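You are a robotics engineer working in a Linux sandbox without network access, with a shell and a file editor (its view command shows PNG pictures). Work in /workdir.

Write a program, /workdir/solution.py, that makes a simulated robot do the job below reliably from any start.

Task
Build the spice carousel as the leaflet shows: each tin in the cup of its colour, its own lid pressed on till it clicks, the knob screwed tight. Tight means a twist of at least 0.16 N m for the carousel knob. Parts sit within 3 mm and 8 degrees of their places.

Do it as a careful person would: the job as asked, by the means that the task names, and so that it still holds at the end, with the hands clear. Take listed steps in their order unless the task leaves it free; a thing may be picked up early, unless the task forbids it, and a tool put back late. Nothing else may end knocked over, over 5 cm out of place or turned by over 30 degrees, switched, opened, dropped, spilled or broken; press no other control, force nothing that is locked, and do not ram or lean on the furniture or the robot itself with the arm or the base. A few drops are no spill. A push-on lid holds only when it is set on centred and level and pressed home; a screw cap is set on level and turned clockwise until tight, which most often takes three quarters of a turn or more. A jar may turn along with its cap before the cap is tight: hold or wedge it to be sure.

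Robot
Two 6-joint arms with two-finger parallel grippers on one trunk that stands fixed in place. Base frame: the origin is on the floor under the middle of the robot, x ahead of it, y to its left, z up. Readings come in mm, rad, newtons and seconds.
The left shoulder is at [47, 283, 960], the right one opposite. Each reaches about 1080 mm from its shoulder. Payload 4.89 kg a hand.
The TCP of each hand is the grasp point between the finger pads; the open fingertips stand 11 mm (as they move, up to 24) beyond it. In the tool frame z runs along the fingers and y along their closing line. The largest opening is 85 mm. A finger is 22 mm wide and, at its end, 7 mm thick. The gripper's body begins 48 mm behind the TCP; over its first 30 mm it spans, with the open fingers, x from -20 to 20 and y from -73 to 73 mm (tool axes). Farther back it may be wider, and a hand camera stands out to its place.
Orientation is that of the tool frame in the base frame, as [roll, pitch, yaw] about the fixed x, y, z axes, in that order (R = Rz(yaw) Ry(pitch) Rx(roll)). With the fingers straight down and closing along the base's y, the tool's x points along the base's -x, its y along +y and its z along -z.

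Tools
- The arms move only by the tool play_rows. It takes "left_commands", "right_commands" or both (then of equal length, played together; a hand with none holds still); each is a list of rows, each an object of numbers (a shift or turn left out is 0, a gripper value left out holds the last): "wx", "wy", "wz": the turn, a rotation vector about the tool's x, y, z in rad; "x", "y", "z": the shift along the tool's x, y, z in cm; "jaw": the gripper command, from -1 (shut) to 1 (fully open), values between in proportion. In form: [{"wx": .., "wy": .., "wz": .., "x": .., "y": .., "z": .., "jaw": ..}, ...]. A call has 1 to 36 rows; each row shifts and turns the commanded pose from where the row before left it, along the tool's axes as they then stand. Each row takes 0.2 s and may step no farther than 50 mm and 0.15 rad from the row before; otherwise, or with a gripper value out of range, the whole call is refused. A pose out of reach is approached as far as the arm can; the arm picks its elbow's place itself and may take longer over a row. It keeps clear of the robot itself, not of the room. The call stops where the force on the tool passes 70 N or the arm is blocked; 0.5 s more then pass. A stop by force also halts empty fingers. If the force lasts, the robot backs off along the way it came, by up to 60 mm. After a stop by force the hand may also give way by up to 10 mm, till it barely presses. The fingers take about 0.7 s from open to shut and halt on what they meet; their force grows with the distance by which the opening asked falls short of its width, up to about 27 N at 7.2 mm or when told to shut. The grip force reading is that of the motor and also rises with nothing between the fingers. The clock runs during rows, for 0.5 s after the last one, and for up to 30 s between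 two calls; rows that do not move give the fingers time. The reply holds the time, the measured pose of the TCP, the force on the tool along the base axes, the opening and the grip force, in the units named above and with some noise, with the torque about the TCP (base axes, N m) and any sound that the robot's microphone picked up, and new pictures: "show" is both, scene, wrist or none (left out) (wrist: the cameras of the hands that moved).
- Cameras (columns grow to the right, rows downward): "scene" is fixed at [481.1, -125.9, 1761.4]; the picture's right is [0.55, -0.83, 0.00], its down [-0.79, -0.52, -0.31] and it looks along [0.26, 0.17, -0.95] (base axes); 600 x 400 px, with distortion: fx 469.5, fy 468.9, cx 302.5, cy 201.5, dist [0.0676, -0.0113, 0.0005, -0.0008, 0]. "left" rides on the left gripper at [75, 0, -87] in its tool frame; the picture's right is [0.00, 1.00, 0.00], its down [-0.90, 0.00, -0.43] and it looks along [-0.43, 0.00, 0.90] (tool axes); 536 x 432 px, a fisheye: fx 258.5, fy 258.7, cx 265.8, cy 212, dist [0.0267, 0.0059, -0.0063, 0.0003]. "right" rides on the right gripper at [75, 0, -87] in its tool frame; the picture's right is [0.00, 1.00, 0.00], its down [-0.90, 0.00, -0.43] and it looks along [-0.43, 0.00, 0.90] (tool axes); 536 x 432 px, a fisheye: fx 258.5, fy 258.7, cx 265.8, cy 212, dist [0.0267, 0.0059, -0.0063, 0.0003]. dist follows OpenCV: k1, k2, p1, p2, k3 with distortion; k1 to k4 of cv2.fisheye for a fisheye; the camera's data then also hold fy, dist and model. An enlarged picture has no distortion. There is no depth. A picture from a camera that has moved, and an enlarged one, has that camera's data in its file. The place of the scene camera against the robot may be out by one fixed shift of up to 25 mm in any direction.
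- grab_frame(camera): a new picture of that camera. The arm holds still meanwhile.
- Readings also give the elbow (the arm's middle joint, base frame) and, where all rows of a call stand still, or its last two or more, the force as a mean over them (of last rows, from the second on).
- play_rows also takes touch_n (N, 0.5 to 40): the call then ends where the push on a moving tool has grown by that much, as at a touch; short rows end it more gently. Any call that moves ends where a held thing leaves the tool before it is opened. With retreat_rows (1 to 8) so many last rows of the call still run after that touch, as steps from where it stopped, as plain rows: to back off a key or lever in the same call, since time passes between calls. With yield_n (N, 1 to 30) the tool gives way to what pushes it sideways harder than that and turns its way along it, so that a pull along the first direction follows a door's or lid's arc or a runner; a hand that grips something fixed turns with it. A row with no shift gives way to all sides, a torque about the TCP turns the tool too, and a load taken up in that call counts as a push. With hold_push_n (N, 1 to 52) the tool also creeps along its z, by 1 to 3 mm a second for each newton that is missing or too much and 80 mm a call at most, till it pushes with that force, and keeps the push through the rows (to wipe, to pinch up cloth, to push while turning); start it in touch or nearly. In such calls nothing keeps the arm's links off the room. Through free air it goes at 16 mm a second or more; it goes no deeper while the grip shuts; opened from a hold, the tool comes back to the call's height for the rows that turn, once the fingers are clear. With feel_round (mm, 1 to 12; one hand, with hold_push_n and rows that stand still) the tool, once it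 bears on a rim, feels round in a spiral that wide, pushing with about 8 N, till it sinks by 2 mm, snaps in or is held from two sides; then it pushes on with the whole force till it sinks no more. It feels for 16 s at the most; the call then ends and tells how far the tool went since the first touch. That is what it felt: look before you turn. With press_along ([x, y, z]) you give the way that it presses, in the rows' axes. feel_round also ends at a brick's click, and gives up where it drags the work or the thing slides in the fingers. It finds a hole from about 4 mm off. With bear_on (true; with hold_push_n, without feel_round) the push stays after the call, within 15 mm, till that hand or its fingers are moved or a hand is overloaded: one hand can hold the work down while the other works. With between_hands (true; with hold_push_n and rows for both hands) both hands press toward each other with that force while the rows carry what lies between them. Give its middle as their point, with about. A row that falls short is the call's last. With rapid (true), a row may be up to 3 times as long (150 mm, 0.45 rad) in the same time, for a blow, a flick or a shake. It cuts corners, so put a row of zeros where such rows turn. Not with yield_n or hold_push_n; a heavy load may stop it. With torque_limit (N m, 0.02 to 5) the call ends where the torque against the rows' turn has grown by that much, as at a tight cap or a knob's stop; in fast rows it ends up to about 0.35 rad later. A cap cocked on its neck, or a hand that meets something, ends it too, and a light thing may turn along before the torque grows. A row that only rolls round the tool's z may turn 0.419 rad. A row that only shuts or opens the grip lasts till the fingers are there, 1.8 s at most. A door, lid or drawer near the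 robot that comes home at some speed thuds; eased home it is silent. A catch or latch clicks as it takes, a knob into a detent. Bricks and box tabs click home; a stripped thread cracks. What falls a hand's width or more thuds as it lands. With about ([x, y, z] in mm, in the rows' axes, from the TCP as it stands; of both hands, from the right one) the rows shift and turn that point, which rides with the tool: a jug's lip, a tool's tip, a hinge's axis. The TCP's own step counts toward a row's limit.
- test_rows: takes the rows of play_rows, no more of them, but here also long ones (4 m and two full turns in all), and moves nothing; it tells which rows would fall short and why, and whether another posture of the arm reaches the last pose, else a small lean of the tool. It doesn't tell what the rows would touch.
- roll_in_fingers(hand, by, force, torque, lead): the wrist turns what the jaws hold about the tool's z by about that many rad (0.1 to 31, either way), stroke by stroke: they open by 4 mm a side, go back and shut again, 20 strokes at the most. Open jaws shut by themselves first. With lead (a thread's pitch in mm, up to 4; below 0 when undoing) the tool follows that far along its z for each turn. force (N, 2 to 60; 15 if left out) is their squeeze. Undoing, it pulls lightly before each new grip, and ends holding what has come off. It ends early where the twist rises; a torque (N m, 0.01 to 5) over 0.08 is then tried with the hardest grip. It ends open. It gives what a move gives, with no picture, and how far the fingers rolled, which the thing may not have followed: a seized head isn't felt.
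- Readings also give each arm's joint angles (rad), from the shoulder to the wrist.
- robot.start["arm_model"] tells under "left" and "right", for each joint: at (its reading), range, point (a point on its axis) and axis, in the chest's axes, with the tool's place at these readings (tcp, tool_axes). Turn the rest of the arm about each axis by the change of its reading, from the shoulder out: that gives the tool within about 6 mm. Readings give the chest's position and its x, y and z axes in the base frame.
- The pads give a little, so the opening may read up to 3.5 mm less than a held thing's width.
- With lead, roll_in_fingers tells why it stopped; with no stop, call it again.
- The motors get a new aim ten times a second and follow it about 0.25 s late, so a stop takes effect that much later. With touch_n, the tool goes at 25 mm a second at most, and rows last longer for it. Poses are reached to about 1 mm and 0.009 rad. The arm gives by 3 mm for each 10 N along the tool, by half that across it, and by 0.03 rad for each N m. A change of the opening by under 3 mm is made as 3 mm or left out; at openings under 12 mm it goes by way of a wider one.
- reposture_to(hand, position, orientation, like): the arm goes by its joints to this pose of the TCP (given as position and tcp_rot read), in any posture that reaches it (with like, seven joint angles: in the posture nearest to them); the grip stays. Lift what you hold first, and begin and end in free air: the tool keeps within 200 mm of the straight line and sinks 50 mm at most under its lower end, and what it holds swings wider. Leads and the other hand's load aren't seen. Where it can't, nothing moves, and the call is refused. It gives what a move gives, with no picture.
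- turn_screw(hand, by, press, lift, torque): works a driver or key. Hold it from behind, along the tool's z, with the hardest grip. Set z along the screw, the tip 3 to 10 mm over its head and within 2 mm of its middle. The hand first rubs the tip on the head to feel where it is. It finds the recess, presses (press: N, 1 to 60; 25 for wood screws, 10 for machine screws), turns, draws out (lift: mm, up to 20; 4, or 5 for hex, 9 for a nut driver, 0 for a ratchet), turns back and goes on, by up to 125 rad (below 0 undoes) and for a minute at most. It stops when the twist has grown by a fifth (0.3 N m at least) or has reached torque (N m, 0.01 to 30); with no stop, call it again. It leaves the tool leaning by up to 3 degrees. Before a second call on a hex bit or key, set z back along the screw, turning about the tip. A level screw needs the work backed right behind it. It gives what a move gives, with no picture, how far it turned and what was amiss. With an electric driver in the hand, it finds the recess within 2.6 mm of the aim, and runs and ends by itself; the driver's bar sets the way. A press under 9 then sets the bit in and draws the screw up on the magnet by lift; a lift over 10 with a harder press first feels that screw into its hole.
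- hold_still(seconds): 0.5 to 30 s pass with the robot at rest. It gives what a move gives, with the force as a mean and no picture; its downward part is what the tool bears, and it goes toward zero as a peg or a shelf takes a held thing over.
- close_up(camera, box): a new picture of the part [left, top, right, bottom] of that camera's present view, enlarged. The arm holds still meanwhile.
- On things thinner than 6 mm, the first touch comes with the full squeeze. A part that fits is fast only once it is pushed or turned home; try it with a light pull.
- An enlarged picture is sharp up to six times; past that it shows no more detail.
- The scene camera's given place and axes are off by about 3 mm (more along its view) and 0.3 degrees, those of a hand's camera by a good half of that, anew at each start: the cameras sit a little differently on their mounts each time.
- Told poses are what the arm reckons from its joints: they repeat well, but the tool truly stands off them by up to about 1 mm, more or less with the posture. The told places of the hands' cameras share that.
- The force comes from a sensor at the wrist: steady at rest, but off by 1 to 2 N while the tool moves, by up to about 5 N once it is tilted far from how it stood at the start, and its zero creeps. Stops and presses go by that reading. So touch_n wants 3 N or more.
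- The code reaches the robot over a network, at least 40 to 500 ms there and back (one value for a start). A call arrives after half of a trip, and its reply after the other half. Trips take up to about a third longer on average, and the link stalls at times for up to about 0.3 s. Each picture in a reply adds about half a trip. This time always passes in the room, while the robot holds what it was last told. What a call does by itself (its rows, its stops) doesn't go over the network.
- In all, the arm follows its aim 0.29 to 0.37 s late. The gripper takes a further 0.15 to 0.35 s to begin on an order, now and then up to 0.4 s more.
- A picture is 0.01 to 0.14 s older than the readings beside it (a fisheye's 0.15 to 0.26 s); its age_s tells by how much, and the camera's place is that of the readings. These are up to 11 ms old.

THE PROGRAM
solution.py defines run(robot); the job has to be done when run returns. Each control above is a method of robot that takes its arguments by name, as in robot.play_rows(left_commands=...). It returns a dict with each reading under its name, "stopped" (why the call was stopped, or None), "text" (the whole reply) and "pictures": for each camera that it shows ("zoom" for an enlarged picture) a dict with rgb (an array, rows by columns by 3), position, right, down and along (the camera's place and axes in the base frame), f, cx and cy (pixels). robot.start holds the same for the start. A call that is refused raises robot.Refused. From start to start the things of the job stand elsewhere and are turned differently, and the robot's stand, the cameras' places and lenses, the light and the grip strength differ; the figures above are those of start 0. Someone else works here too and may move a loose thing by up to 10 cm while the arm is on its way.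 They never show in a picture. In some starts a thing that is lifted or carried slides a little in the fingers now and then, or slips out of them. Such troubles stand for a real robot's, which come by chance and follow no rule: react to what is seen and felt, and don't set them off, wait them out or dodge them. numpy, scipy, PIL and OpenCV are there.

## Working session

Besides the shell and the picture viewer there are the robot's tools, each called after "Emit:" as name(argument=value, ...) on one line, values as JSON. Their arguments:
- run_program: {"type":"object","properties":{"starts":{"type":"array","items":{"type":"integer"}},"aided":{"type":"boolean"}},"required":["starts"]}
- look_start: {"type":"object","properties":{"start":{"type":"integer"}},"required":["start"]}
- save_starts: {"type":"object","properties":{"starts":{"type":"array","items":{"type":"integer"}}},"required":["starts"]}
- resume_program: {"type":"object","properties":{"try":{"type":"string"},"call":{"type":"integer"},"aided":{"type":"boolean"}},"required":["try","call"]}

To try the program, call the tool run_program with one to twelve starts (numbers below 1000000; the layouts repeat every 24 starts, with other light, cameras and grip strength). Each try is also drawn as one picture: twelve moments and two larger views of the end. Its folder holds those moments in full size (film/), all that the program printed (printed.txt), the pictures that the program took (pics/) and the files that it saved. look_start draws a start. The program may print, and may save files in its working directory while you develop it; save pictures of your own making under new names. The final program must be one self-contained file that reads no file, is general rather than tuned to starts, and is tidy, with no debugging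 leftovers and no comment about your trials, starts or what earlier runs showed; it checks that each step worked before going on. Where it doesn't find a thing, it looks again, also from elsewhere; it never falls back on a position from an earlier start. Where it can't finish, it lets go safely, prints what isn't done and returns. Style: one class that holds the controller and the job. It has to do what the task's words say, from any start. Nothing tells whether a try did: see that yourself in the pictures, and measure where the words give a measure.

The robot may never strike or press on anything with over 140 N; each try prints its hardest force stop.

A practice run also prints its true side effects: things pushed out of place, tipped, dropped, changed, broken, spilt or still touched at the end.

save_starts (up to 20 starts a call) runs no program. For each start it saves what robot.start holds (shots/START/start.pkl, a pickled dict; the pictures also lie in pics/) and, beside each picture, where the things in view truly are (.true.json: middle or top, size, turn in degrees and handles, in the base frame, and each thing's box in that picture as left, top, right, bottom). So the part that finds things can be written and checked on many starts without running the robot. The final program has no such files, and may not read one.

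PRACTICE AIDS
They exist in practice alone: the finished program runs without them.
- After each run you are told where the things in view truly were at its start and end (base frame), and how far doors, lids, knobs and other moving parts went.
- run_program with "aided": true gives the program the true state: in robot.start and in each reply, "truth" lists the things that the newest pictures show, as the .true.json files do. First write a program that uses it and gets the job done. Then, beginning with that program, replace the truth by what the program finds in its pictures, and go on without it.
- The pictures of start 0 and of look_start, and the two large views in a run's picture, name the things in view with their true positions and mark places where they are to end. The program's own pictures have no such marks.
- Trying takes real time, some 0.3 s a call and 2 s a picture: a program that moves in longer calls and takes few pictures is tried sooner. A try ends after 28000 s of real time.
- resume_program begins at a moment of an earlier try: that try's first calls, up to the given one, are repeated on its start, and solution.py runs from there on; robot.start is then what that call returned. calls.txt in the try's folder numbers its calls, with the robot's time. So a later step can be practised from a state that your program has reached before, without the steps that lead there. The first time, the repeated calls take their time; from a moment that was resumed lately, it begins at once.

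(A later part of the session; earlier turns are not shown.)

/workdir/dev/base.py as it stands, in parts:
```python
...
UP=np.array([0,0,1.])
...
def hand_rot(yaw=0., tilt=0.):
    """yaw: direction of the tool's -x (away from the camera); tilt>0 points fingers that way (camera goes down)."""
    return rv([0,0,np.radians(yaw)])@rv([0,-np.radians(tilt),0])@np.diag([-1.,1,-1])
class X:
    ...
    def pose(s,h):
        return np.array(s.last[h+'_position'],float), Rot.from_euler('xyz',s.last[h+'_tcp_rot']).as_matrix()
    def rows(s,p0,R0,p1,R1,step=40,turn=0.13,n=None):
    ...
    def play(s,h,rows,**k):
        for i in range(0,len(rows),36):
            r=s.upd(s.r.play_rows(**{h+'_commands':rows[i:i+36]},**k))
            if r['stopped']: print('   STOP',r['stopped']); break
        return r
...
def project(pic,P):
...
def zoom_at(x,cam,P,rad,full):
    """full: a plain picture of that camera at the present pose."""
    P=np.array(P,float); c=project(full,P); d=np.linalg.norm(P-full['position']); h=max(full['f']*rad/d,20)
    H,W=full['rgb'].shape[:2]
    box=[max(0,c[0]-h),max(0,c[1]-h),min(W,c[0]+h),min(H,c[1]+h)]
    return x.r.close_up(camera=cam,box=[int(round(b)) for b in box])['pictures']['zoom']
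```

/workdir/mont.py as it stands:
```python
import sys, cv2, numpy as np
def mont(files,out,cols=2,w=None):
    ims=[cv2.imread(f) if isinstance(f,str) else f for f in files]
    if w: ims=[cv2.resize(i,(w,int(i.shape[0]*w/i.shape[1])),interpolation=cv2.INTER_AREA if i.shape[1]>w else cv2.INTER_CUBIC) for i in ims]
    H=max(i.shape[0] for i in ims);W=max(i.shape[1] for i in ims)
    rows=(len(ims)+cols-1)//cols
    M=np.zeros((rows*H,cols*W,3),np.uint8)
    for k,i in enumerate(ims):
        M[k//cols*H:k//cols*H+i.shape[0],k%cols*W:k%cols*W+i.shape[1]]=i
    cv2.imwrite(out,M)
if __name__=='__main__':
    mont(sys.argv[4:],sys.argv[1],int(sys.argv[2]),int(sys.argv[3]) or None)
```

Emit:
run_program(starts=[0])

```text
start 0: the program ran to its end; ended at 47 s after 47 calls; force stops 0; side effects: none; picture: runs/004_start0/film.png
truly, at the start (base frame, mm): carousel foot middle [836.0, 12.0, 816.0], turned -63.0 degrees; thrust washer middle [767.0, -80.0, 744.0], turned 124.0 degrees; spacer tube middle [587.0, -71.0, 765.0], turned -125.0 degrees; herb deck middle [864.0, -204.0, 755.0], turned -139.0 degrees; thyme tin middle [782.0, 363.0, 764.0], turned -147.0 degrees; sage tin middle [625.0, 6.0, 766.0], turned -45.0 degrees; basil tin middle [681.0, -73.0, 766.0], turned -126.0 degrees; spice deck middle [867.0, 238.0, 755.0], turned -70.0 degrees; chili tin middle [721.0, 154.0, 764.0], turned 87.0 degrees; annatto tin middle [676.0, 403.0, 764.0], turned 84.0 degrees; mustard tin middle [696.0, -203.0, 766.0], turned 144.0 degrees; green tin lid middle [645.0, 126.0, 746.0], turned -141.0 degrees; red tin lid middle [654.0, 289.0, 746.0], turned -61.0 degrees; orange tin lid middle [585.0, 172.0, 746.0], turned -133.0 degrees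; carousel knob middle [628.0, -140.0, 754.0], turned -107.0 degrees; thumb nut middle [665.0, 490.0, 751.0], turned -91.0 degrees
truly, at the end (base frame, mm): carousel foot middle [836.0, 12.0, 816.0], turned -63.0 degrees; thrust washer middle [767.0, -80.0, 744.0], turned 124.0 degrees; spacer tube middle [587.0, -71.0, 765.0], turned -125.0 degrees; herb deck middle [864.0, -204.0, 755.0], turned -139.0 degrees; thyme tin middle [782.0, 363.0, 764.0], turned -147.0 degrees; sage tin middle [625.0, 6.0, 766.0], turned -45.0 degrees; basil tin middle [681.0, -73.0, 766.0], turned -126.0 degrees; spice deck middle [867.0, 238.0, 755.0], turned -70.0 degrees; chili tin middle [721.0, 154.0, 764.0], turned 87.0 degrees; annatto tin middle [676.0, 403.0, 764.0], turned 84.0 degrees; mustard tin middle [696.0, -203.0, 766.0], turned 144.0 degrees; green tin lid middle [645.0, 126.0, 746.0], turned -141.0 degrees; red tin lid middle [654.0, 289.0, 746.0], turned -61.0 degrees; orange tin lid middle [585.0, 172.0, 746.0], turned -133.0 degrees; carousel knob middle [628.0, -140.0, 754.0], turned -107.0 degrees; tea towel middle [827.0, -630.0, 917.0], its own corners [[710.0, -796.0, 915.0], [715.0, -794.0, 917.0], [714.0, -787.0, 918.0], [714.0, -782.0, 920.0]], 27% lying open
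move right [ 560. -130. 1000.] err [ 0.2  0.4 -0.6] [-0.09  0.   -0.02] F [0.1, -0.5, 0.8] T [0.06, 0.01, 0.01] gap 85.3 0.1 t 1.1
0.02 [560.2, -129.7, 999.5] [-3.141, 0.002, -3.142]
0.02 [560.2, -129.7, 999.6] [-3.141, 0.002, -3.142]
0.02 [559.5, -128.9, 999.4] [-3.141, 0.002, -3.142]
0.02 [559.5, -128.9, 999.4] [-3.141, 0.002, -3.142]
0.02 [559.5, -128.9, 999.4] [-3.141, 0.002, -3.142]
0.05 [558.3, -128.7, 998.4] [-3.141, 0.002, -3.142]
0.05 [557.7, -127.9, 997.6] [-3.141, 0.002, -3.142]
0.1 [557.2, -127.2, 997.4] [-3.141, 0.002, -3.142]
-0.02 [557.2, -127.1, 997.4] [-3.141, 0.002, -3.142]
-0.02 [557.2, -127.1, 997.4] [-3.141, 0.002, -3.142]
-0.02 [557.7, -127.8, 997.5] [-3.141, 0.002, -3.142]
-0.02 [557.7, -127.8, 997.5] [-3.141, 0.002, -3.142]
-0.05 [558.2, -128.6, 998.4] [-3.141, 0.002, -3.142]
-0.05 [558.3, -128.6, 998.4] [-3.141, 0.002, -3.142]
-0.1 [560.2, -129.7, 999.5] [-3.141, 0.002, -3.142]
-0.2 [561.2, -131.4, 1001.6] [-3.141, 0.002, -3.142]
0.2 [559.9, -129.7, 999.6] [-3.141, 0.002, -3.142]
move right [ 560. -130. 1000.] err [-0.1  0.4 -0.4] [-0.03 -0.11 -0.02] F [0.1, 0.3, 0.3] T [-0.03, 0.01, -0.01] gap 85.3 0.2 t 19.5
move left [ 560.  230. 1020.] err [0.2 0.  0.4] [-0.02 -0.06 -0.03] F [0.9, 0.4, 1.3] T [0.16, 0.09, -0.09] gap 85.3 0.1 t 23.1
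move right [ 560. -130. 1000.] err [0.  0.4 0.3] [-0.    0.09  0.1 ] F [0.4, 0.1, 0.3] T [-0.02, 0.05, -0.01] gap 85.3 0.0 t 27.2
grip right 85 -> 85.3 0.1 [0.3, 0.1, 0.2] t 28.2
grip right 60 -> 60.5 0.1 [0.4, 0.1, 0.2] t 29.9
grip right 45 -> 45.1 0.1 [0.4, 0.0, 0.4] t 31.8
grip right 25 -> 25.2 0.1 [0.3, 0.1, 0.5] t 33.6
grip right 0 -> 0.0 20.5 [0.4, 0.1, 0.2] t 35.4
move right [ 560. -330. 1050.] err [ 0.2 -0.3 -0.3] [0.38 0.11 0.09] F [0.1, 0.4, -0.1] T [-0.07, 0.02, -0.03] gap 0.0 20.5 t 39.1
move left [520.  12. 900.] err [-0.4  0.1 -0.1] [ 0.17 -0.07 -0.2 ] F [0.1, 0.1, 0.1] T [0.03, 0.04, -0.02] gap 85.3 0.1 t 42.5
```

```bash
cd /workdir; cat > dev/v1.py <<'EOF'
import sys; sys.path.insert(0,'dev'); sys.path.insert(0,'.')
from base import *
from mont import mont
pics=pickle.load(open('runs/004_start0/pics.pkl','rb'))
def rect(p,O,U,V,ur,vr,s):
    u=np.arange(ur[0],ur[1],1/s); v=np.arange(vr[0],vr[1],1/s)
    P=O+u[None,:,None]*U+v[:,None,None]*V
    m=project(p,P).astype(np.float32)
    im=cv2.remap(p['rgb'][:,:,::-1],m[...,0],m[...,1],cv2.INTER_CUBIC)
    im=(255*(im/255.)**0.55).astype(np.uint8)
    for a in range(int(np.ceil(ur[0]/20)*20),ur[1],20):
        X=int((a-ur[0])*s); im[::4,X]=(0,255,255); cv2.putText(im,str(a),(X-10,12),0,0.35,(0,255,0))
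    for a in range(int(np.ceil(vr[0]/20)*20),vr[1],20):
        X=int((a-vr[0])*s); im[X,::4]=(0,255,255); cv2.putText(im,str(a),(0,X),0,0.35,(0,255,0))
    return im
if __name__=='__main__':
  p=pics[0]; O,R=p['tcp']
  ims=[rect(p,O,R[:,0],R[:,2],(-80,120),(-170,30),3)]
  for p in pics[1:6]:
    O,R=p['tcp']; ims.append(rect(p,O,R[:,1],R[:,2],(-100,100),(-160,40),3))
  mont(ims,'pics/m1.png',3)
  mont([p['rgb'][::-1,::-1,::-1].copy() for p in pics[6:]],'pics/m2.png',4,420)
EOF
python3 dev/v1.py
```

```text
(no output)
```

View /workdir/pics/m1.png

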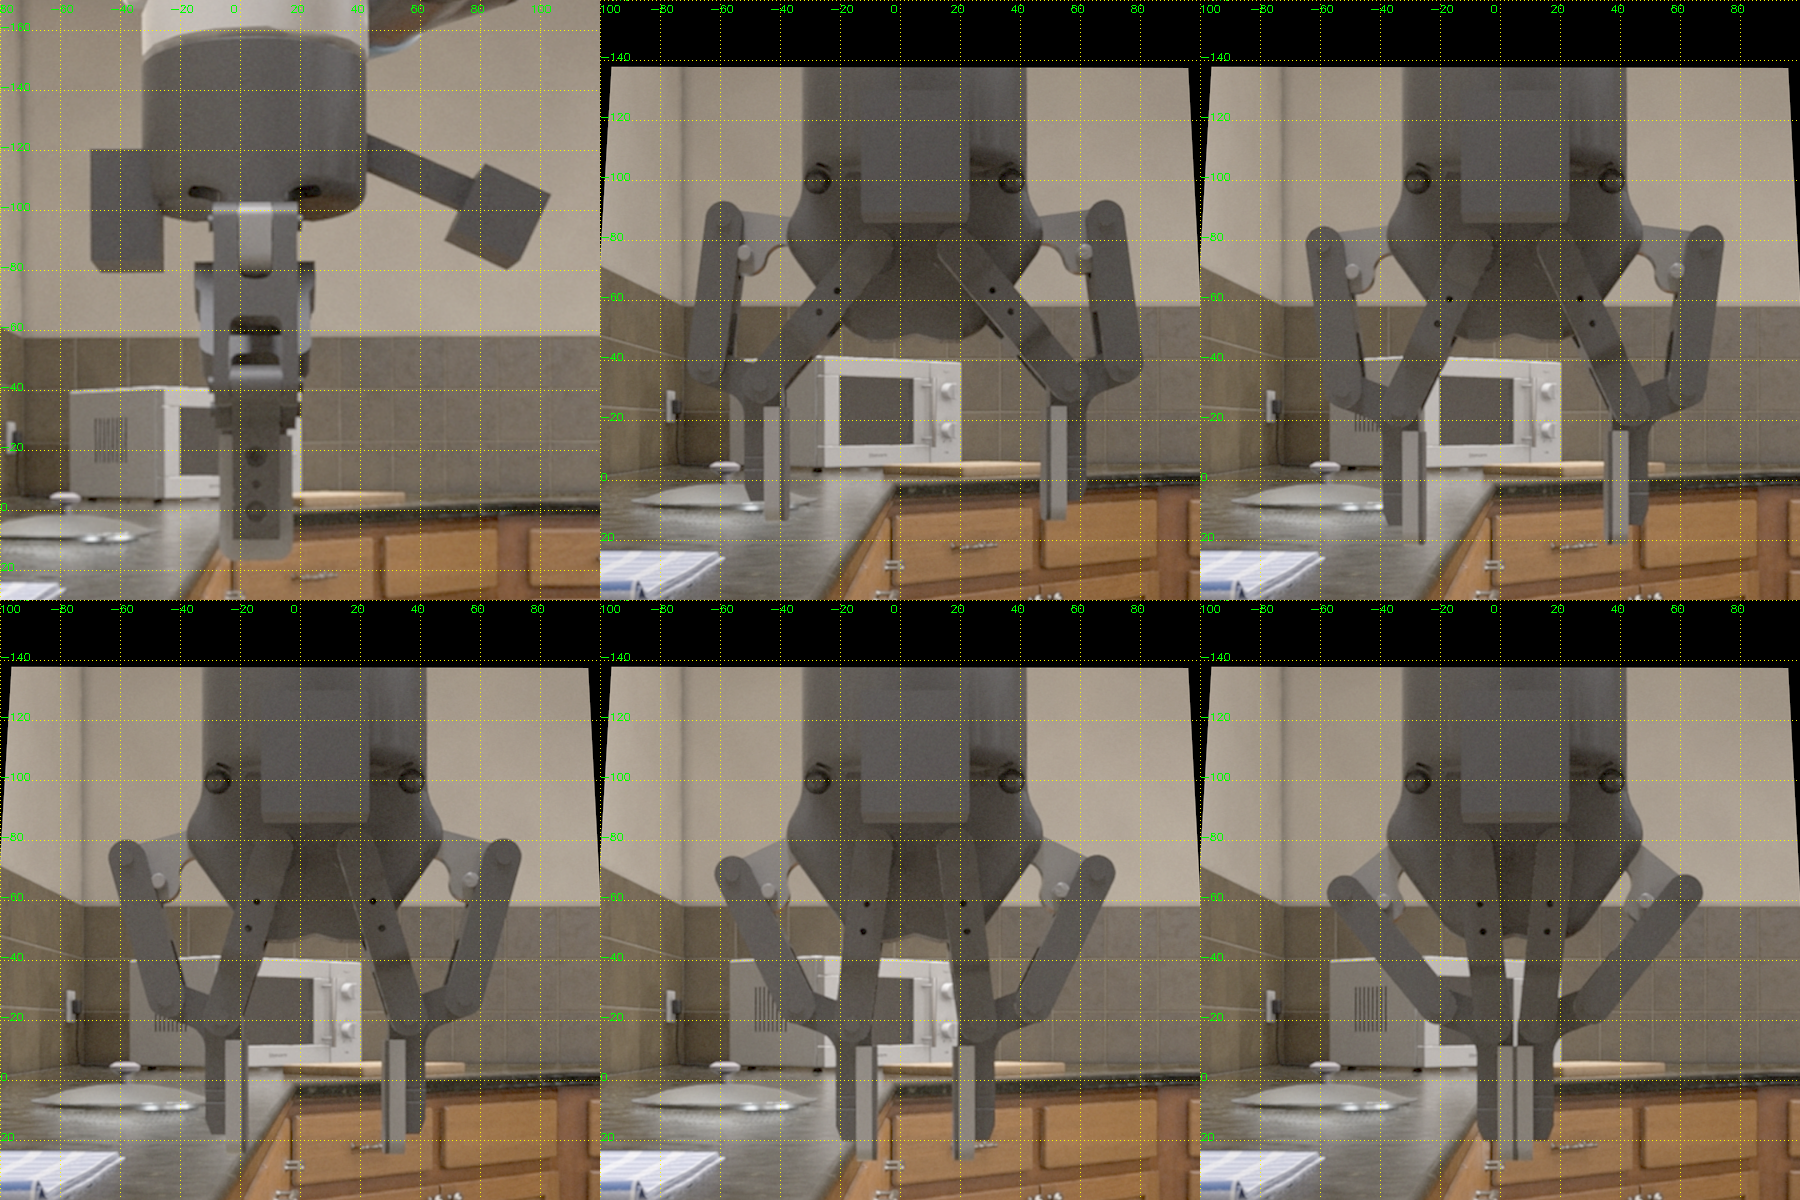

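View /workdir/pics/m2.png

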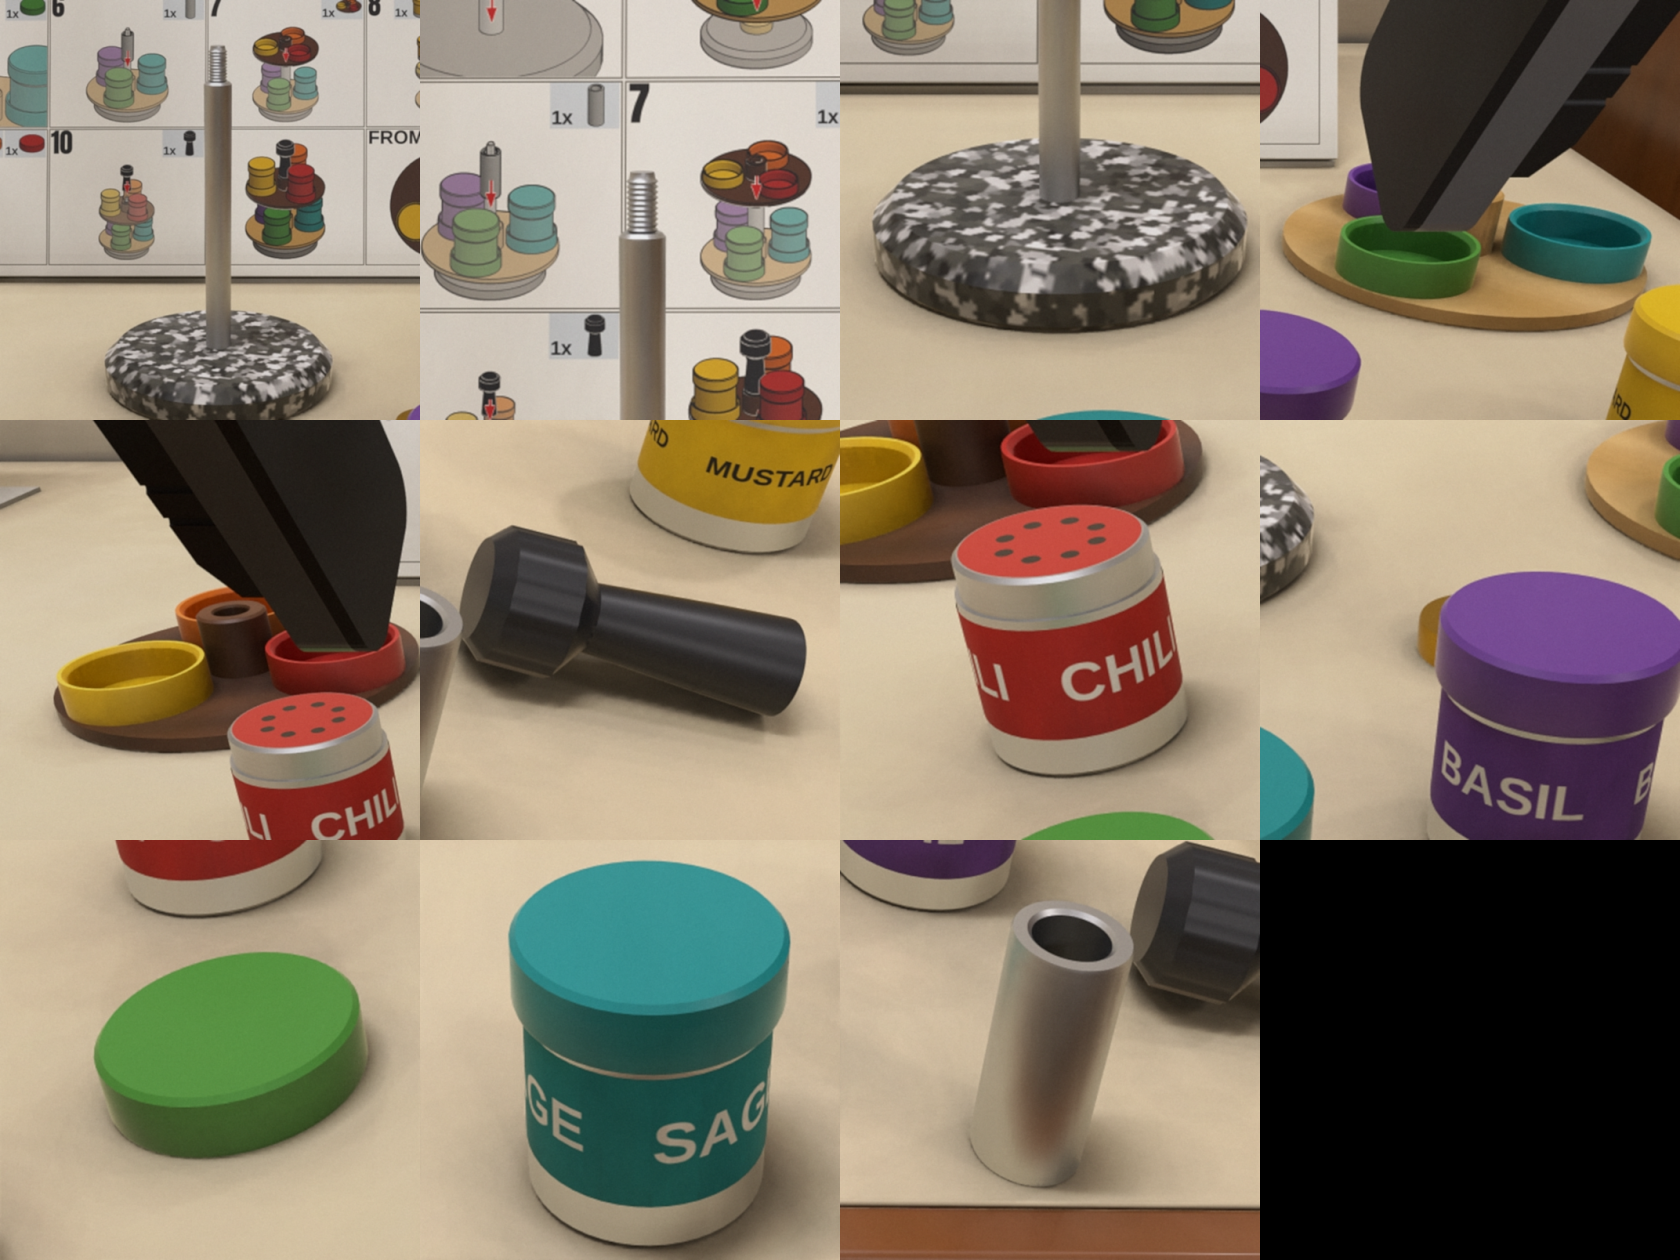

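```bash
cd /workdir; cat > dev/v2.py <<'EOF'
from v1 import *
def rect2(p,O,ur,vr,s,g=10):
    O=np.array(O,float); d=O-p['position']; d[2]=0; d/=np.linalg.norm(d); U=np.cross(d,UP); V=-UP
    u=np.arange(ur[0],ur[1],1/s); v=np.arange(vr[0],vr[1],1/s)
    P=O+u[None,:,None]*U+v[:,None,None]*V
    m=project(p,P).astype(np.float32)
    im=cv2.remap(p['rgb'][:,:,::-1],m[...,0],m[...,1],cv2.INTER_CUBIC)
    for a in range(int(np.ceil(ur[0]/g)*g),ur[1],g):
        X=int((a-ur[0])*s); im[::4,X]=(255,0,0); cv2.putText(im,str(a),(X-10,12),0,0.35,(0,0,255))
    for a in range(int(np.ceil(vr[0]/g)*g),vr[1],g):
        X=int((a-vr[0])*s); im[X,::4]=(255,0,0); cv2.putText(im,str(-a),(0,X),0,0.35,(0,0,255))
    return im
ims=[rect2(pics[7],[836,12,740],(-25,25),(-165,-115),10,5),rect2(pics[8],[836,12,740],(-62,62),(-62,62),4),rect2(pics[10],[867,238,740],(-72,53),(-62,62),4),
rect2(pics[12],[721,154,740],(-36,35),(-60,11),7),rect2(pics[15],[625,6,740],(-36,35),(-60,11),7),rect2(pics[16],[587,-71,740],(-36,35),(-60,11),7)]
mont(ims,'pics/m1.png',3)
# scene zooms from above
import json
def load(f):
    p=json.load(open(f+'.json')); p={k:(np.array(v) if isinstance(v,list) else v) for k,v in p.items()}; p['rgb']=cv2.imread(f+'.png')[:,:,::-1]; return p
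def rect3(p,O,r,s,g=10):
    O=np.array(O,float); u=np.arange(-r,r,1/s)
    P=O+u[None,:,None]*np.array([0,-1,0])+u[:,None,None]*np.array([-1,0,0])
    m=project(p,P).astype(np.float32)
    im=cv2.remap(p['rgb'][:,:,::-1],m[...,0],m[...,1],cv2.INTER_CUBIC)
    for a in range(int(np.ceil(-r/g)*g),r,g):
        X=int((a+r)*s); im[::4,X]=(255,0,0); cv2.putText(im,str(a),(X-10,12),0,0.35,(0,0,255));im[X,::4]=(255,0,0); cv2.putText(im,str(a),(0,X),0,0.35,(0,0,255))
    return im
mont([rect3(load('runs/002_start0/pics/010_zoom'),[864,-204,758],85,5)],'pics/m2.png',1)
EOF
python3 dev/v2.py
```

```text
(no output)
```

View /workdir/pics/m1.png

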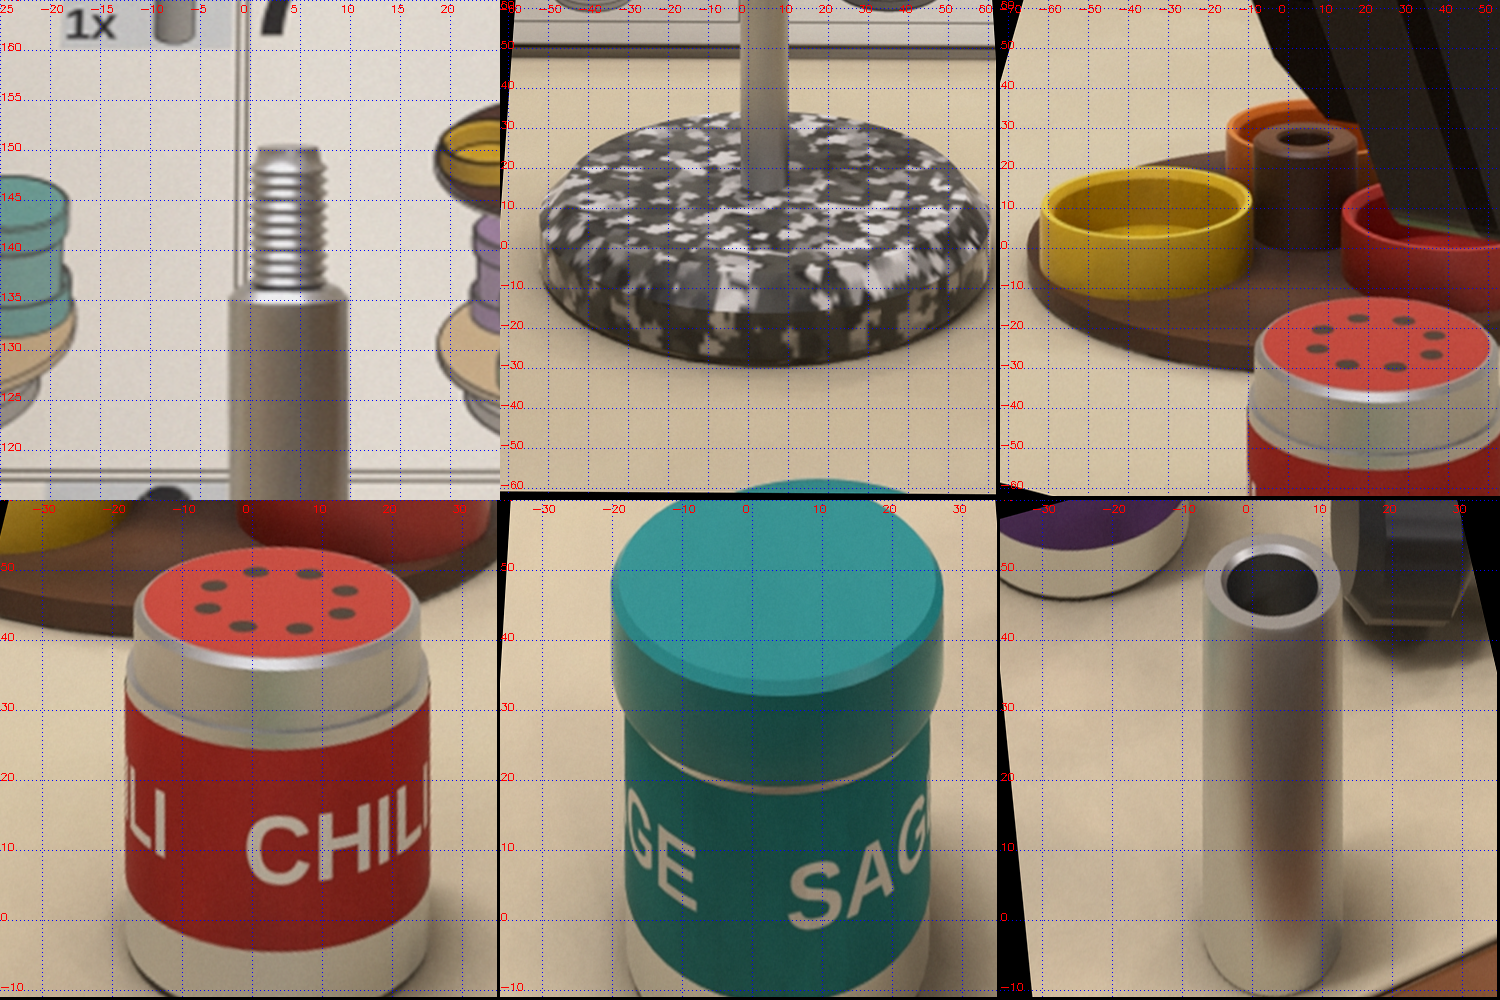

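View /workdir/pics/m2.png

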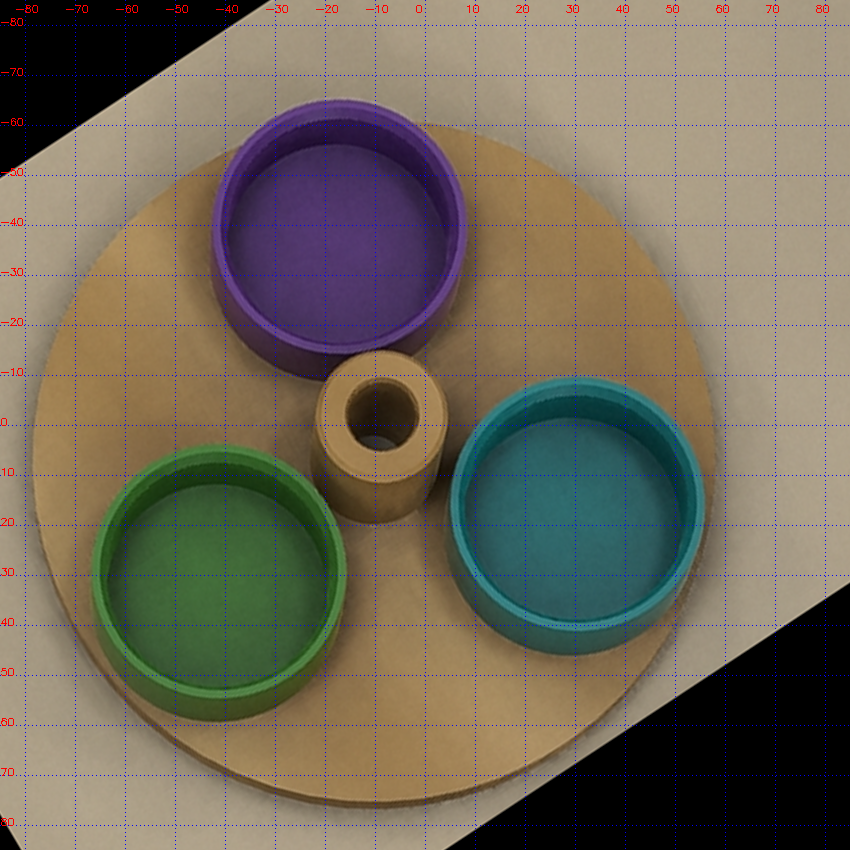

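```bash
cd /workdir; cat > dev/lay.py <<'EOF'
import json, numpy as np
def truth(s):
    T={}
    for c in ('scene','left','right'):
        for t in json.load(open(f'/workdir/shots/{s}/pics/000_{c}.true.json'))['things']: T[t['name']]=t
    return T
if __name__=='__main__':
  for s in range(12):
    T=truth(s); f=np.array(T['carousel foot']['centre'][:2])
    o={n:(np.array(t['centre'][:2]),t['size'][0]/2 if 'knob' not in n else 33) for n,t in T.items() if 'foot' not in n}
    res=[]
    for D in (850,870,890,910):
        best=None
        for x in range(600,930,5):
            for y in range(-120,121,5):
                d=np.hypot(x-60,420+abs(y))
                if d>D: continue
                bl=[n for n,(c,r) in o.items() if np.hypot(*(c-[x,y]))<r+(75 if 'washer' not in n else 66)]
                k=(len(bl),np.hypot(*(f-[x,y])))
                if best is None or k<best[0]: best=(k,x,y,bl)
        res.append(f'{D}:{best[1]},{best[2]} n={best[0][0]}')
    print(s,f,res,'knob yaw',T['carousel knob']['yaw'],'decks',T['herb deck']['yaw'],T['spice deck']['yaw'])
EOF
python3 dev/lay.py
python3 - <<'EOF'
import sys; sys.path.insert(0,'/workdir/dev'); sys.path.insert(0,'/workdir')
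import pickle,cv2,numpy as np
pics=pickle.load(open('/workdir/runs/004_start0/pics.pkl','rb'))
im=pics[6]['rgb'][::-1,::-1,::-1]
a=cv2.resize(im[0:340,280:536],None,fx=2.5,fy=2.5,interpolation=cv2.INTER_CUBIC)
cv2.imwrite('/workdir/pics/m1.png',a)
EOF
```

```text
0 [836.  12.] ['850:795,5 n=0', '870:820,0 n=0', '890:835,10 n=0', '910:835,10 n=0'] knob yaw -107.0 decks -139.0 -70.0
1 [903.  10.] ['850:795,5 n=0', '870:820,0 n=0', '890:840,5 n=0', '910:865,0 n=0'] knob yaw 145.0 decks 46.0 -76.0
2 [894. 103.] ['850:630,85 n=0', '870:630,85 n=0', '890:630,85 n=0', '910:810,95 n=0'] knob yaw 36.0 decks -76.0 -76.0
3 [903.  93.] ['850:645,-5 n=0', '870:645,-5 n=0', '890:645,-5 n=0', '910:645,-5 n=0'] knob yaw 47.0 decks -76.0 -61.0
4 [848. -13.] ['850:645,-120 n=0', '870:820,0 n=0', '890:840,-5 n=0', '910:850,-15 n=0'] knob yaw -121.0 decks -76.0 -60.0
5 [928. -31.] ['850:740,80 n=0', '870:745,85 n=0', '890:745,85 n=0', '910:745,85 n=0'] knob yaw 154.0 decks 131.0 -76.0
6 [880. -50.] ['850:770,-40 n=0', '870:795,-45 n=0', '890:825,-30 n=0', '910:850,-30 n=0'] knob yaw -122.0 decks -76.0 -127.0
7 [868. -13.] ['850:605,-120 n=0', '870:605,-120 n=0', '890:840,-5 n=0', '910:860,-10 n=0'] knob yaw 163.0 decks -76.0 -62.0
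8 [868. -13.] ['850:770,-40 n=0', '870:820,0 n=0', '890:840,-5 n=0', '910:860,-10 n=0'] knob yaw 140.0 decks -76.0 -82.0
9 [813. 106.] ['850:760,60 n=0', '870:775,75 n=0', '890:785,95 n=0', '910:805,100 n=0'] knob yaw -39.0 decks -76.0 -69.0
10 [836.  65.] ['850:605,45 n=0', '870:795,45 n=0', '890:815,50 n=0', '910:830,60 n=0'] knob yaw -72.0 decks 137.0 -61.0
11 [868. -13.] ['850:605,110 n=0', '870:605,110 n=0', '890:840,-5 n=0', '910:860,-10 n=0'] knob yaw -15.0 decks -76.0 -76.0
```

View /workdir/pics/m1.png

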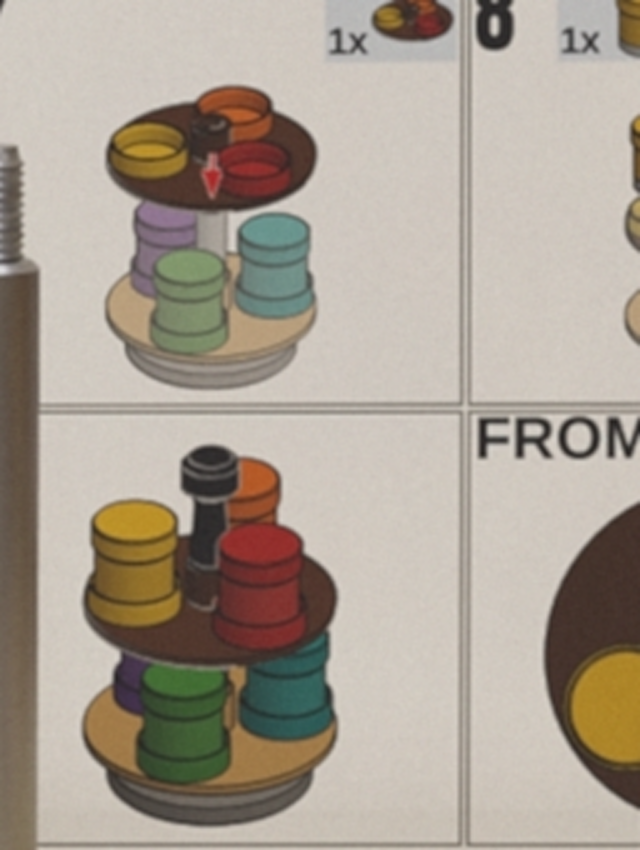

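```bash
cd /workdir
cat > dev/e2.py <<'EOF'
def run(robot):
    x=X(robot); pics=[]
    T={t['name']:np.array(t['centre'][:2]+[t['foot_top_z'][0]]) for t in robot.start['truth']}
    for h,names in (('right',['basil tin','thrust washer','herb deck','carousel knob','spacer tube','carousel foot']),('left',['chili tin','green tin lid','spice deck','carousel foot'])):
        p0,R0=x.pose(h); cam=robot.start['pictures'][h]
        def full():
            p,R=x.pose(h); d=dict(cam); M=R@R0.T
            d['position']=p+M@(cam['position']-p0)
            for k in('right','down','along'): d[k]=M@cam[k]
            return d
        def shot(name,P,rad):
            p=zoom_at(x,h,P,rad,full()); p['tcp']=x.pose(h); p['gap']=x.last[h+'_finger_gap']; p['hand']=h; p['name']=name; p['true']=T.get(name); pics.append(p)
        def go(p,R):
            p1,R1=x.pose(h); x.play(h,x.rows(p1,R1,np.array(p,float),R)+[dict(x=0)]*2)
        s=1 if h=='left' else -1
        go([700,s*200,1000],hand_rot(0,0))
        p,R=x.pose(h); shot('fingers',p,62)
        for n in names:
            P=T[n]; rad={'deck':80,'foot':70,'knob':45,'sher':25}.get(n[-4:],40)
            for yaw,tilt,off in ((0,0,-30),(-80,0,-20),(80,0,-20),(0,0,-110)) if 'deck' not in n and 'foot' not in n else ((0,0,-30),(-70,0,-30),(70,0,-30),(0,10,-130)):
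                z=930 if 'foot' not in n else 950
                go([P[0]+off,P[1],z],hand_rot(yaw,tilt))
                shot(n,P+[0,0,20 if 'sher' not in n else 5],rad)
                if 'foot' in n: shot(n,P+[0,0,135],30)
        go([500,s*400,1030],hand_rot(0,0))
    pickle.dump(pics,open('pics.pkl','wb'))
EOF
cat dev/base.py dev/e2.py > solution.py
```

```text
(no output)
```

Emit:
run_program(starts=[0], aided=true)

```text
start 0: the program ran to its end; ended at 171 s after 94 calls; force stops 0; side effects: none; picture: runs/005_start0/film.png
truly, at the start (base frame, mm): carousel foot middle [836.0, 12.0, 816.0], turned -63.0 degrees; thrust washer middle [767.0, -80.0, 744.0], turned 124.0 degrees; spacer tube middle [587.0, -71.0, 765.0], turned -125.0 degrees; herb deck middle [864.0, -204.0, 755.0], turned -139.0 degrees; thyme tin middle [782.0, 363.0, 764.0], turned -147.0 degrees; sage tin middle [625.0, 6.0, 766.0], turned -45.0 degrees; basil tin middle [681.0, -73.0, 766.0], turned -126.0 degrees; spice deck middle [867.0, 238.0, 755.0], turned -70.0 degrees; chili tin middle [721.0, 154.0, 764.0], turned 87.0 degrees; annatto tin middle [676.0, 403.0, 764.0], turned 84.0 degrees; mustard tin middle [696.0, -203.0, 766.0], turned 144.0 degrees; green tin lid middle [645.0, 126.0, 746.0], turned -141.0 degrees; red tin lid middle [654.0, 289.0, 746.0], turned -61.0 degrees; orange tin lid middle [585.0, 172.0, 746.0], turned -133.0 degrees; carousel knob middle [628.0, -140.0, 754.0], turned -107.0 degrees; thumb nut middle [665.0, 490.0, 751.0], turned -91.0 degrees
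truly, at the end (base frame, mm): carousel foot middle [836.0, 12.0, 816.0], turned -63.0 degrees; thrust washer middle [767.0, -80.0, 744.0], turned 124.0 degrees; spacer tube middle [587.0, -71.0, 765.0], turned -125.0 degrees; herb deck middle [864.0, -204.0, 755.0], turned -139.0 degrees; thyme tin middle [782.0, 363.0, 764.0], turned -147.0 degrees; sage tin middle [625.0, 6.0, 766.0], turned -45.0 degrees; basil tin middle [681.0, -73.0, 766.0], turned -126.0 degrees; spice deck middle [867.0, 238.0, 755.0], turned -70.0 degrees; chili tin middle [721.0, 154.0, 764.0], turned 87.0 degrees; annatto tin middle [676.0, 403.0, 764.0], turned 84.0 degrees; mustard tin middle [696.0, -203.0, 766.0], turned 144.0 degrees; green tin lid middle [645.0, 126.0, 746.0], turned -141.0 degrees; red tin lid middle [654.0, 289.0, 746.0], turned -61.0 degrees; orange tin lid middle [585.0, 172.0, 746.0], turned -133.0 degrees; carousel knob middle [628.0, -140.0, 754.0], turned -107.0 degrees; thumb nut middle [665.0, 490.0, 751.0], turned -91.0 degrees
```

```bash
cd /workdir; python3 - <<'EOF'
import pickle
from mont import mont
pics=pickle.load(open('runs/005_start0/pics.pkl','rb'))
print([(i,p['name'],p['rgb'].shape[:2],int(p['f'])) for i,p in enumerate(pics)])
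mont([p['rgb'][:,:,::-1].copy() for p in pics[:50]],'pics/m1.png',10,180)
EOF
```

```text
[(0, 'fingers', (536, 536), 354), (1, 'basil tin', (536, 536), 1839), (2, 'basil tin', (536, 536), 1748), (3, 'basil tin', (536, 536), 1726), (4, 'basil tin', (536, 536), 1999), (5, 'thrust washer', (536, 536), 1999), (6, 'thrust washer', (536, 536), 1999), (7, 'thrust washer', (536, 536), 1999), (8, 'thrust washer', (536, 536), 1999), (9, 'herb deck', (536, 536), 865), (10, 'herb deck', (536, 536), 832), (11, 'herb deck', (536, 536), 837), (12, 'herb deck', (536, 536), 1044), (13, 'carousel knob', (536, 536), 1651), (14, 'carousel knob', (536, 536), 1573), (15, 'carousel knob', (536, 536), 1557), (16, 'carousel knob', (536, 536), 1829), (17, 'spacer tube', (536, 536), 1839), (18, 'spacer tube', (536, 536), 1748), (19, 'spacer tube', (536, 536), 1726), (20, 'spacer tube', (536, 536), 1999), (21, 'carousel foot', (536, 536), 1082), (22, 'carousel foot', (536, 536), 1671), (23, 'carousel foot', (536, 536), 1036), (24, 'carousel foot', (536, 536), 1600), (25, 'carousel foot', (536, 536), 1037), (26, 'carousel foot', (536, 536), 1605), (27, 'carousel foot', (536, 536), 1259), (28, 'carousel foot', (536, 536), 1999), (29, 'fingers', (536, 536), 343), (30, 'chili tin', (536, 536), 1811), (31, 'chili tin', (536, 536), 1726), (32, 'chili tin', (536, 536), 1723), (33, 'chili tin', (536, 536), 1999), (34, 'green tin lid', (536, 536), 1811), (35, 'green tin lid', (536, 536), 1723), (36, 'green tin lid', (536, 536), 1699), (37, 'green tin lid', (536, 536), 1999), (38, 'spice deck', (536, 536), 866), (39, 'spice deck', (536, 536), 822), (40, 'spice deck', (536, 536), 821), (41, 'spice deck', (536, 536), 1026), (42, 'carousel foot', (536, 536), 1070), (43, 'carousel foot', (536, 536), 1653), (44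, 'carousel foot', (536, 536), 1028), (45, 'carousel foot', (536, 536), 1580), (46, 'carousel foot', (536, 536), 1025), (47, 'carousel foot', (536, 536), 1577), (48, 'carousel foot', (536, 536), 1258), (49, 'carousel foot', (536, 536), 1999)]
```

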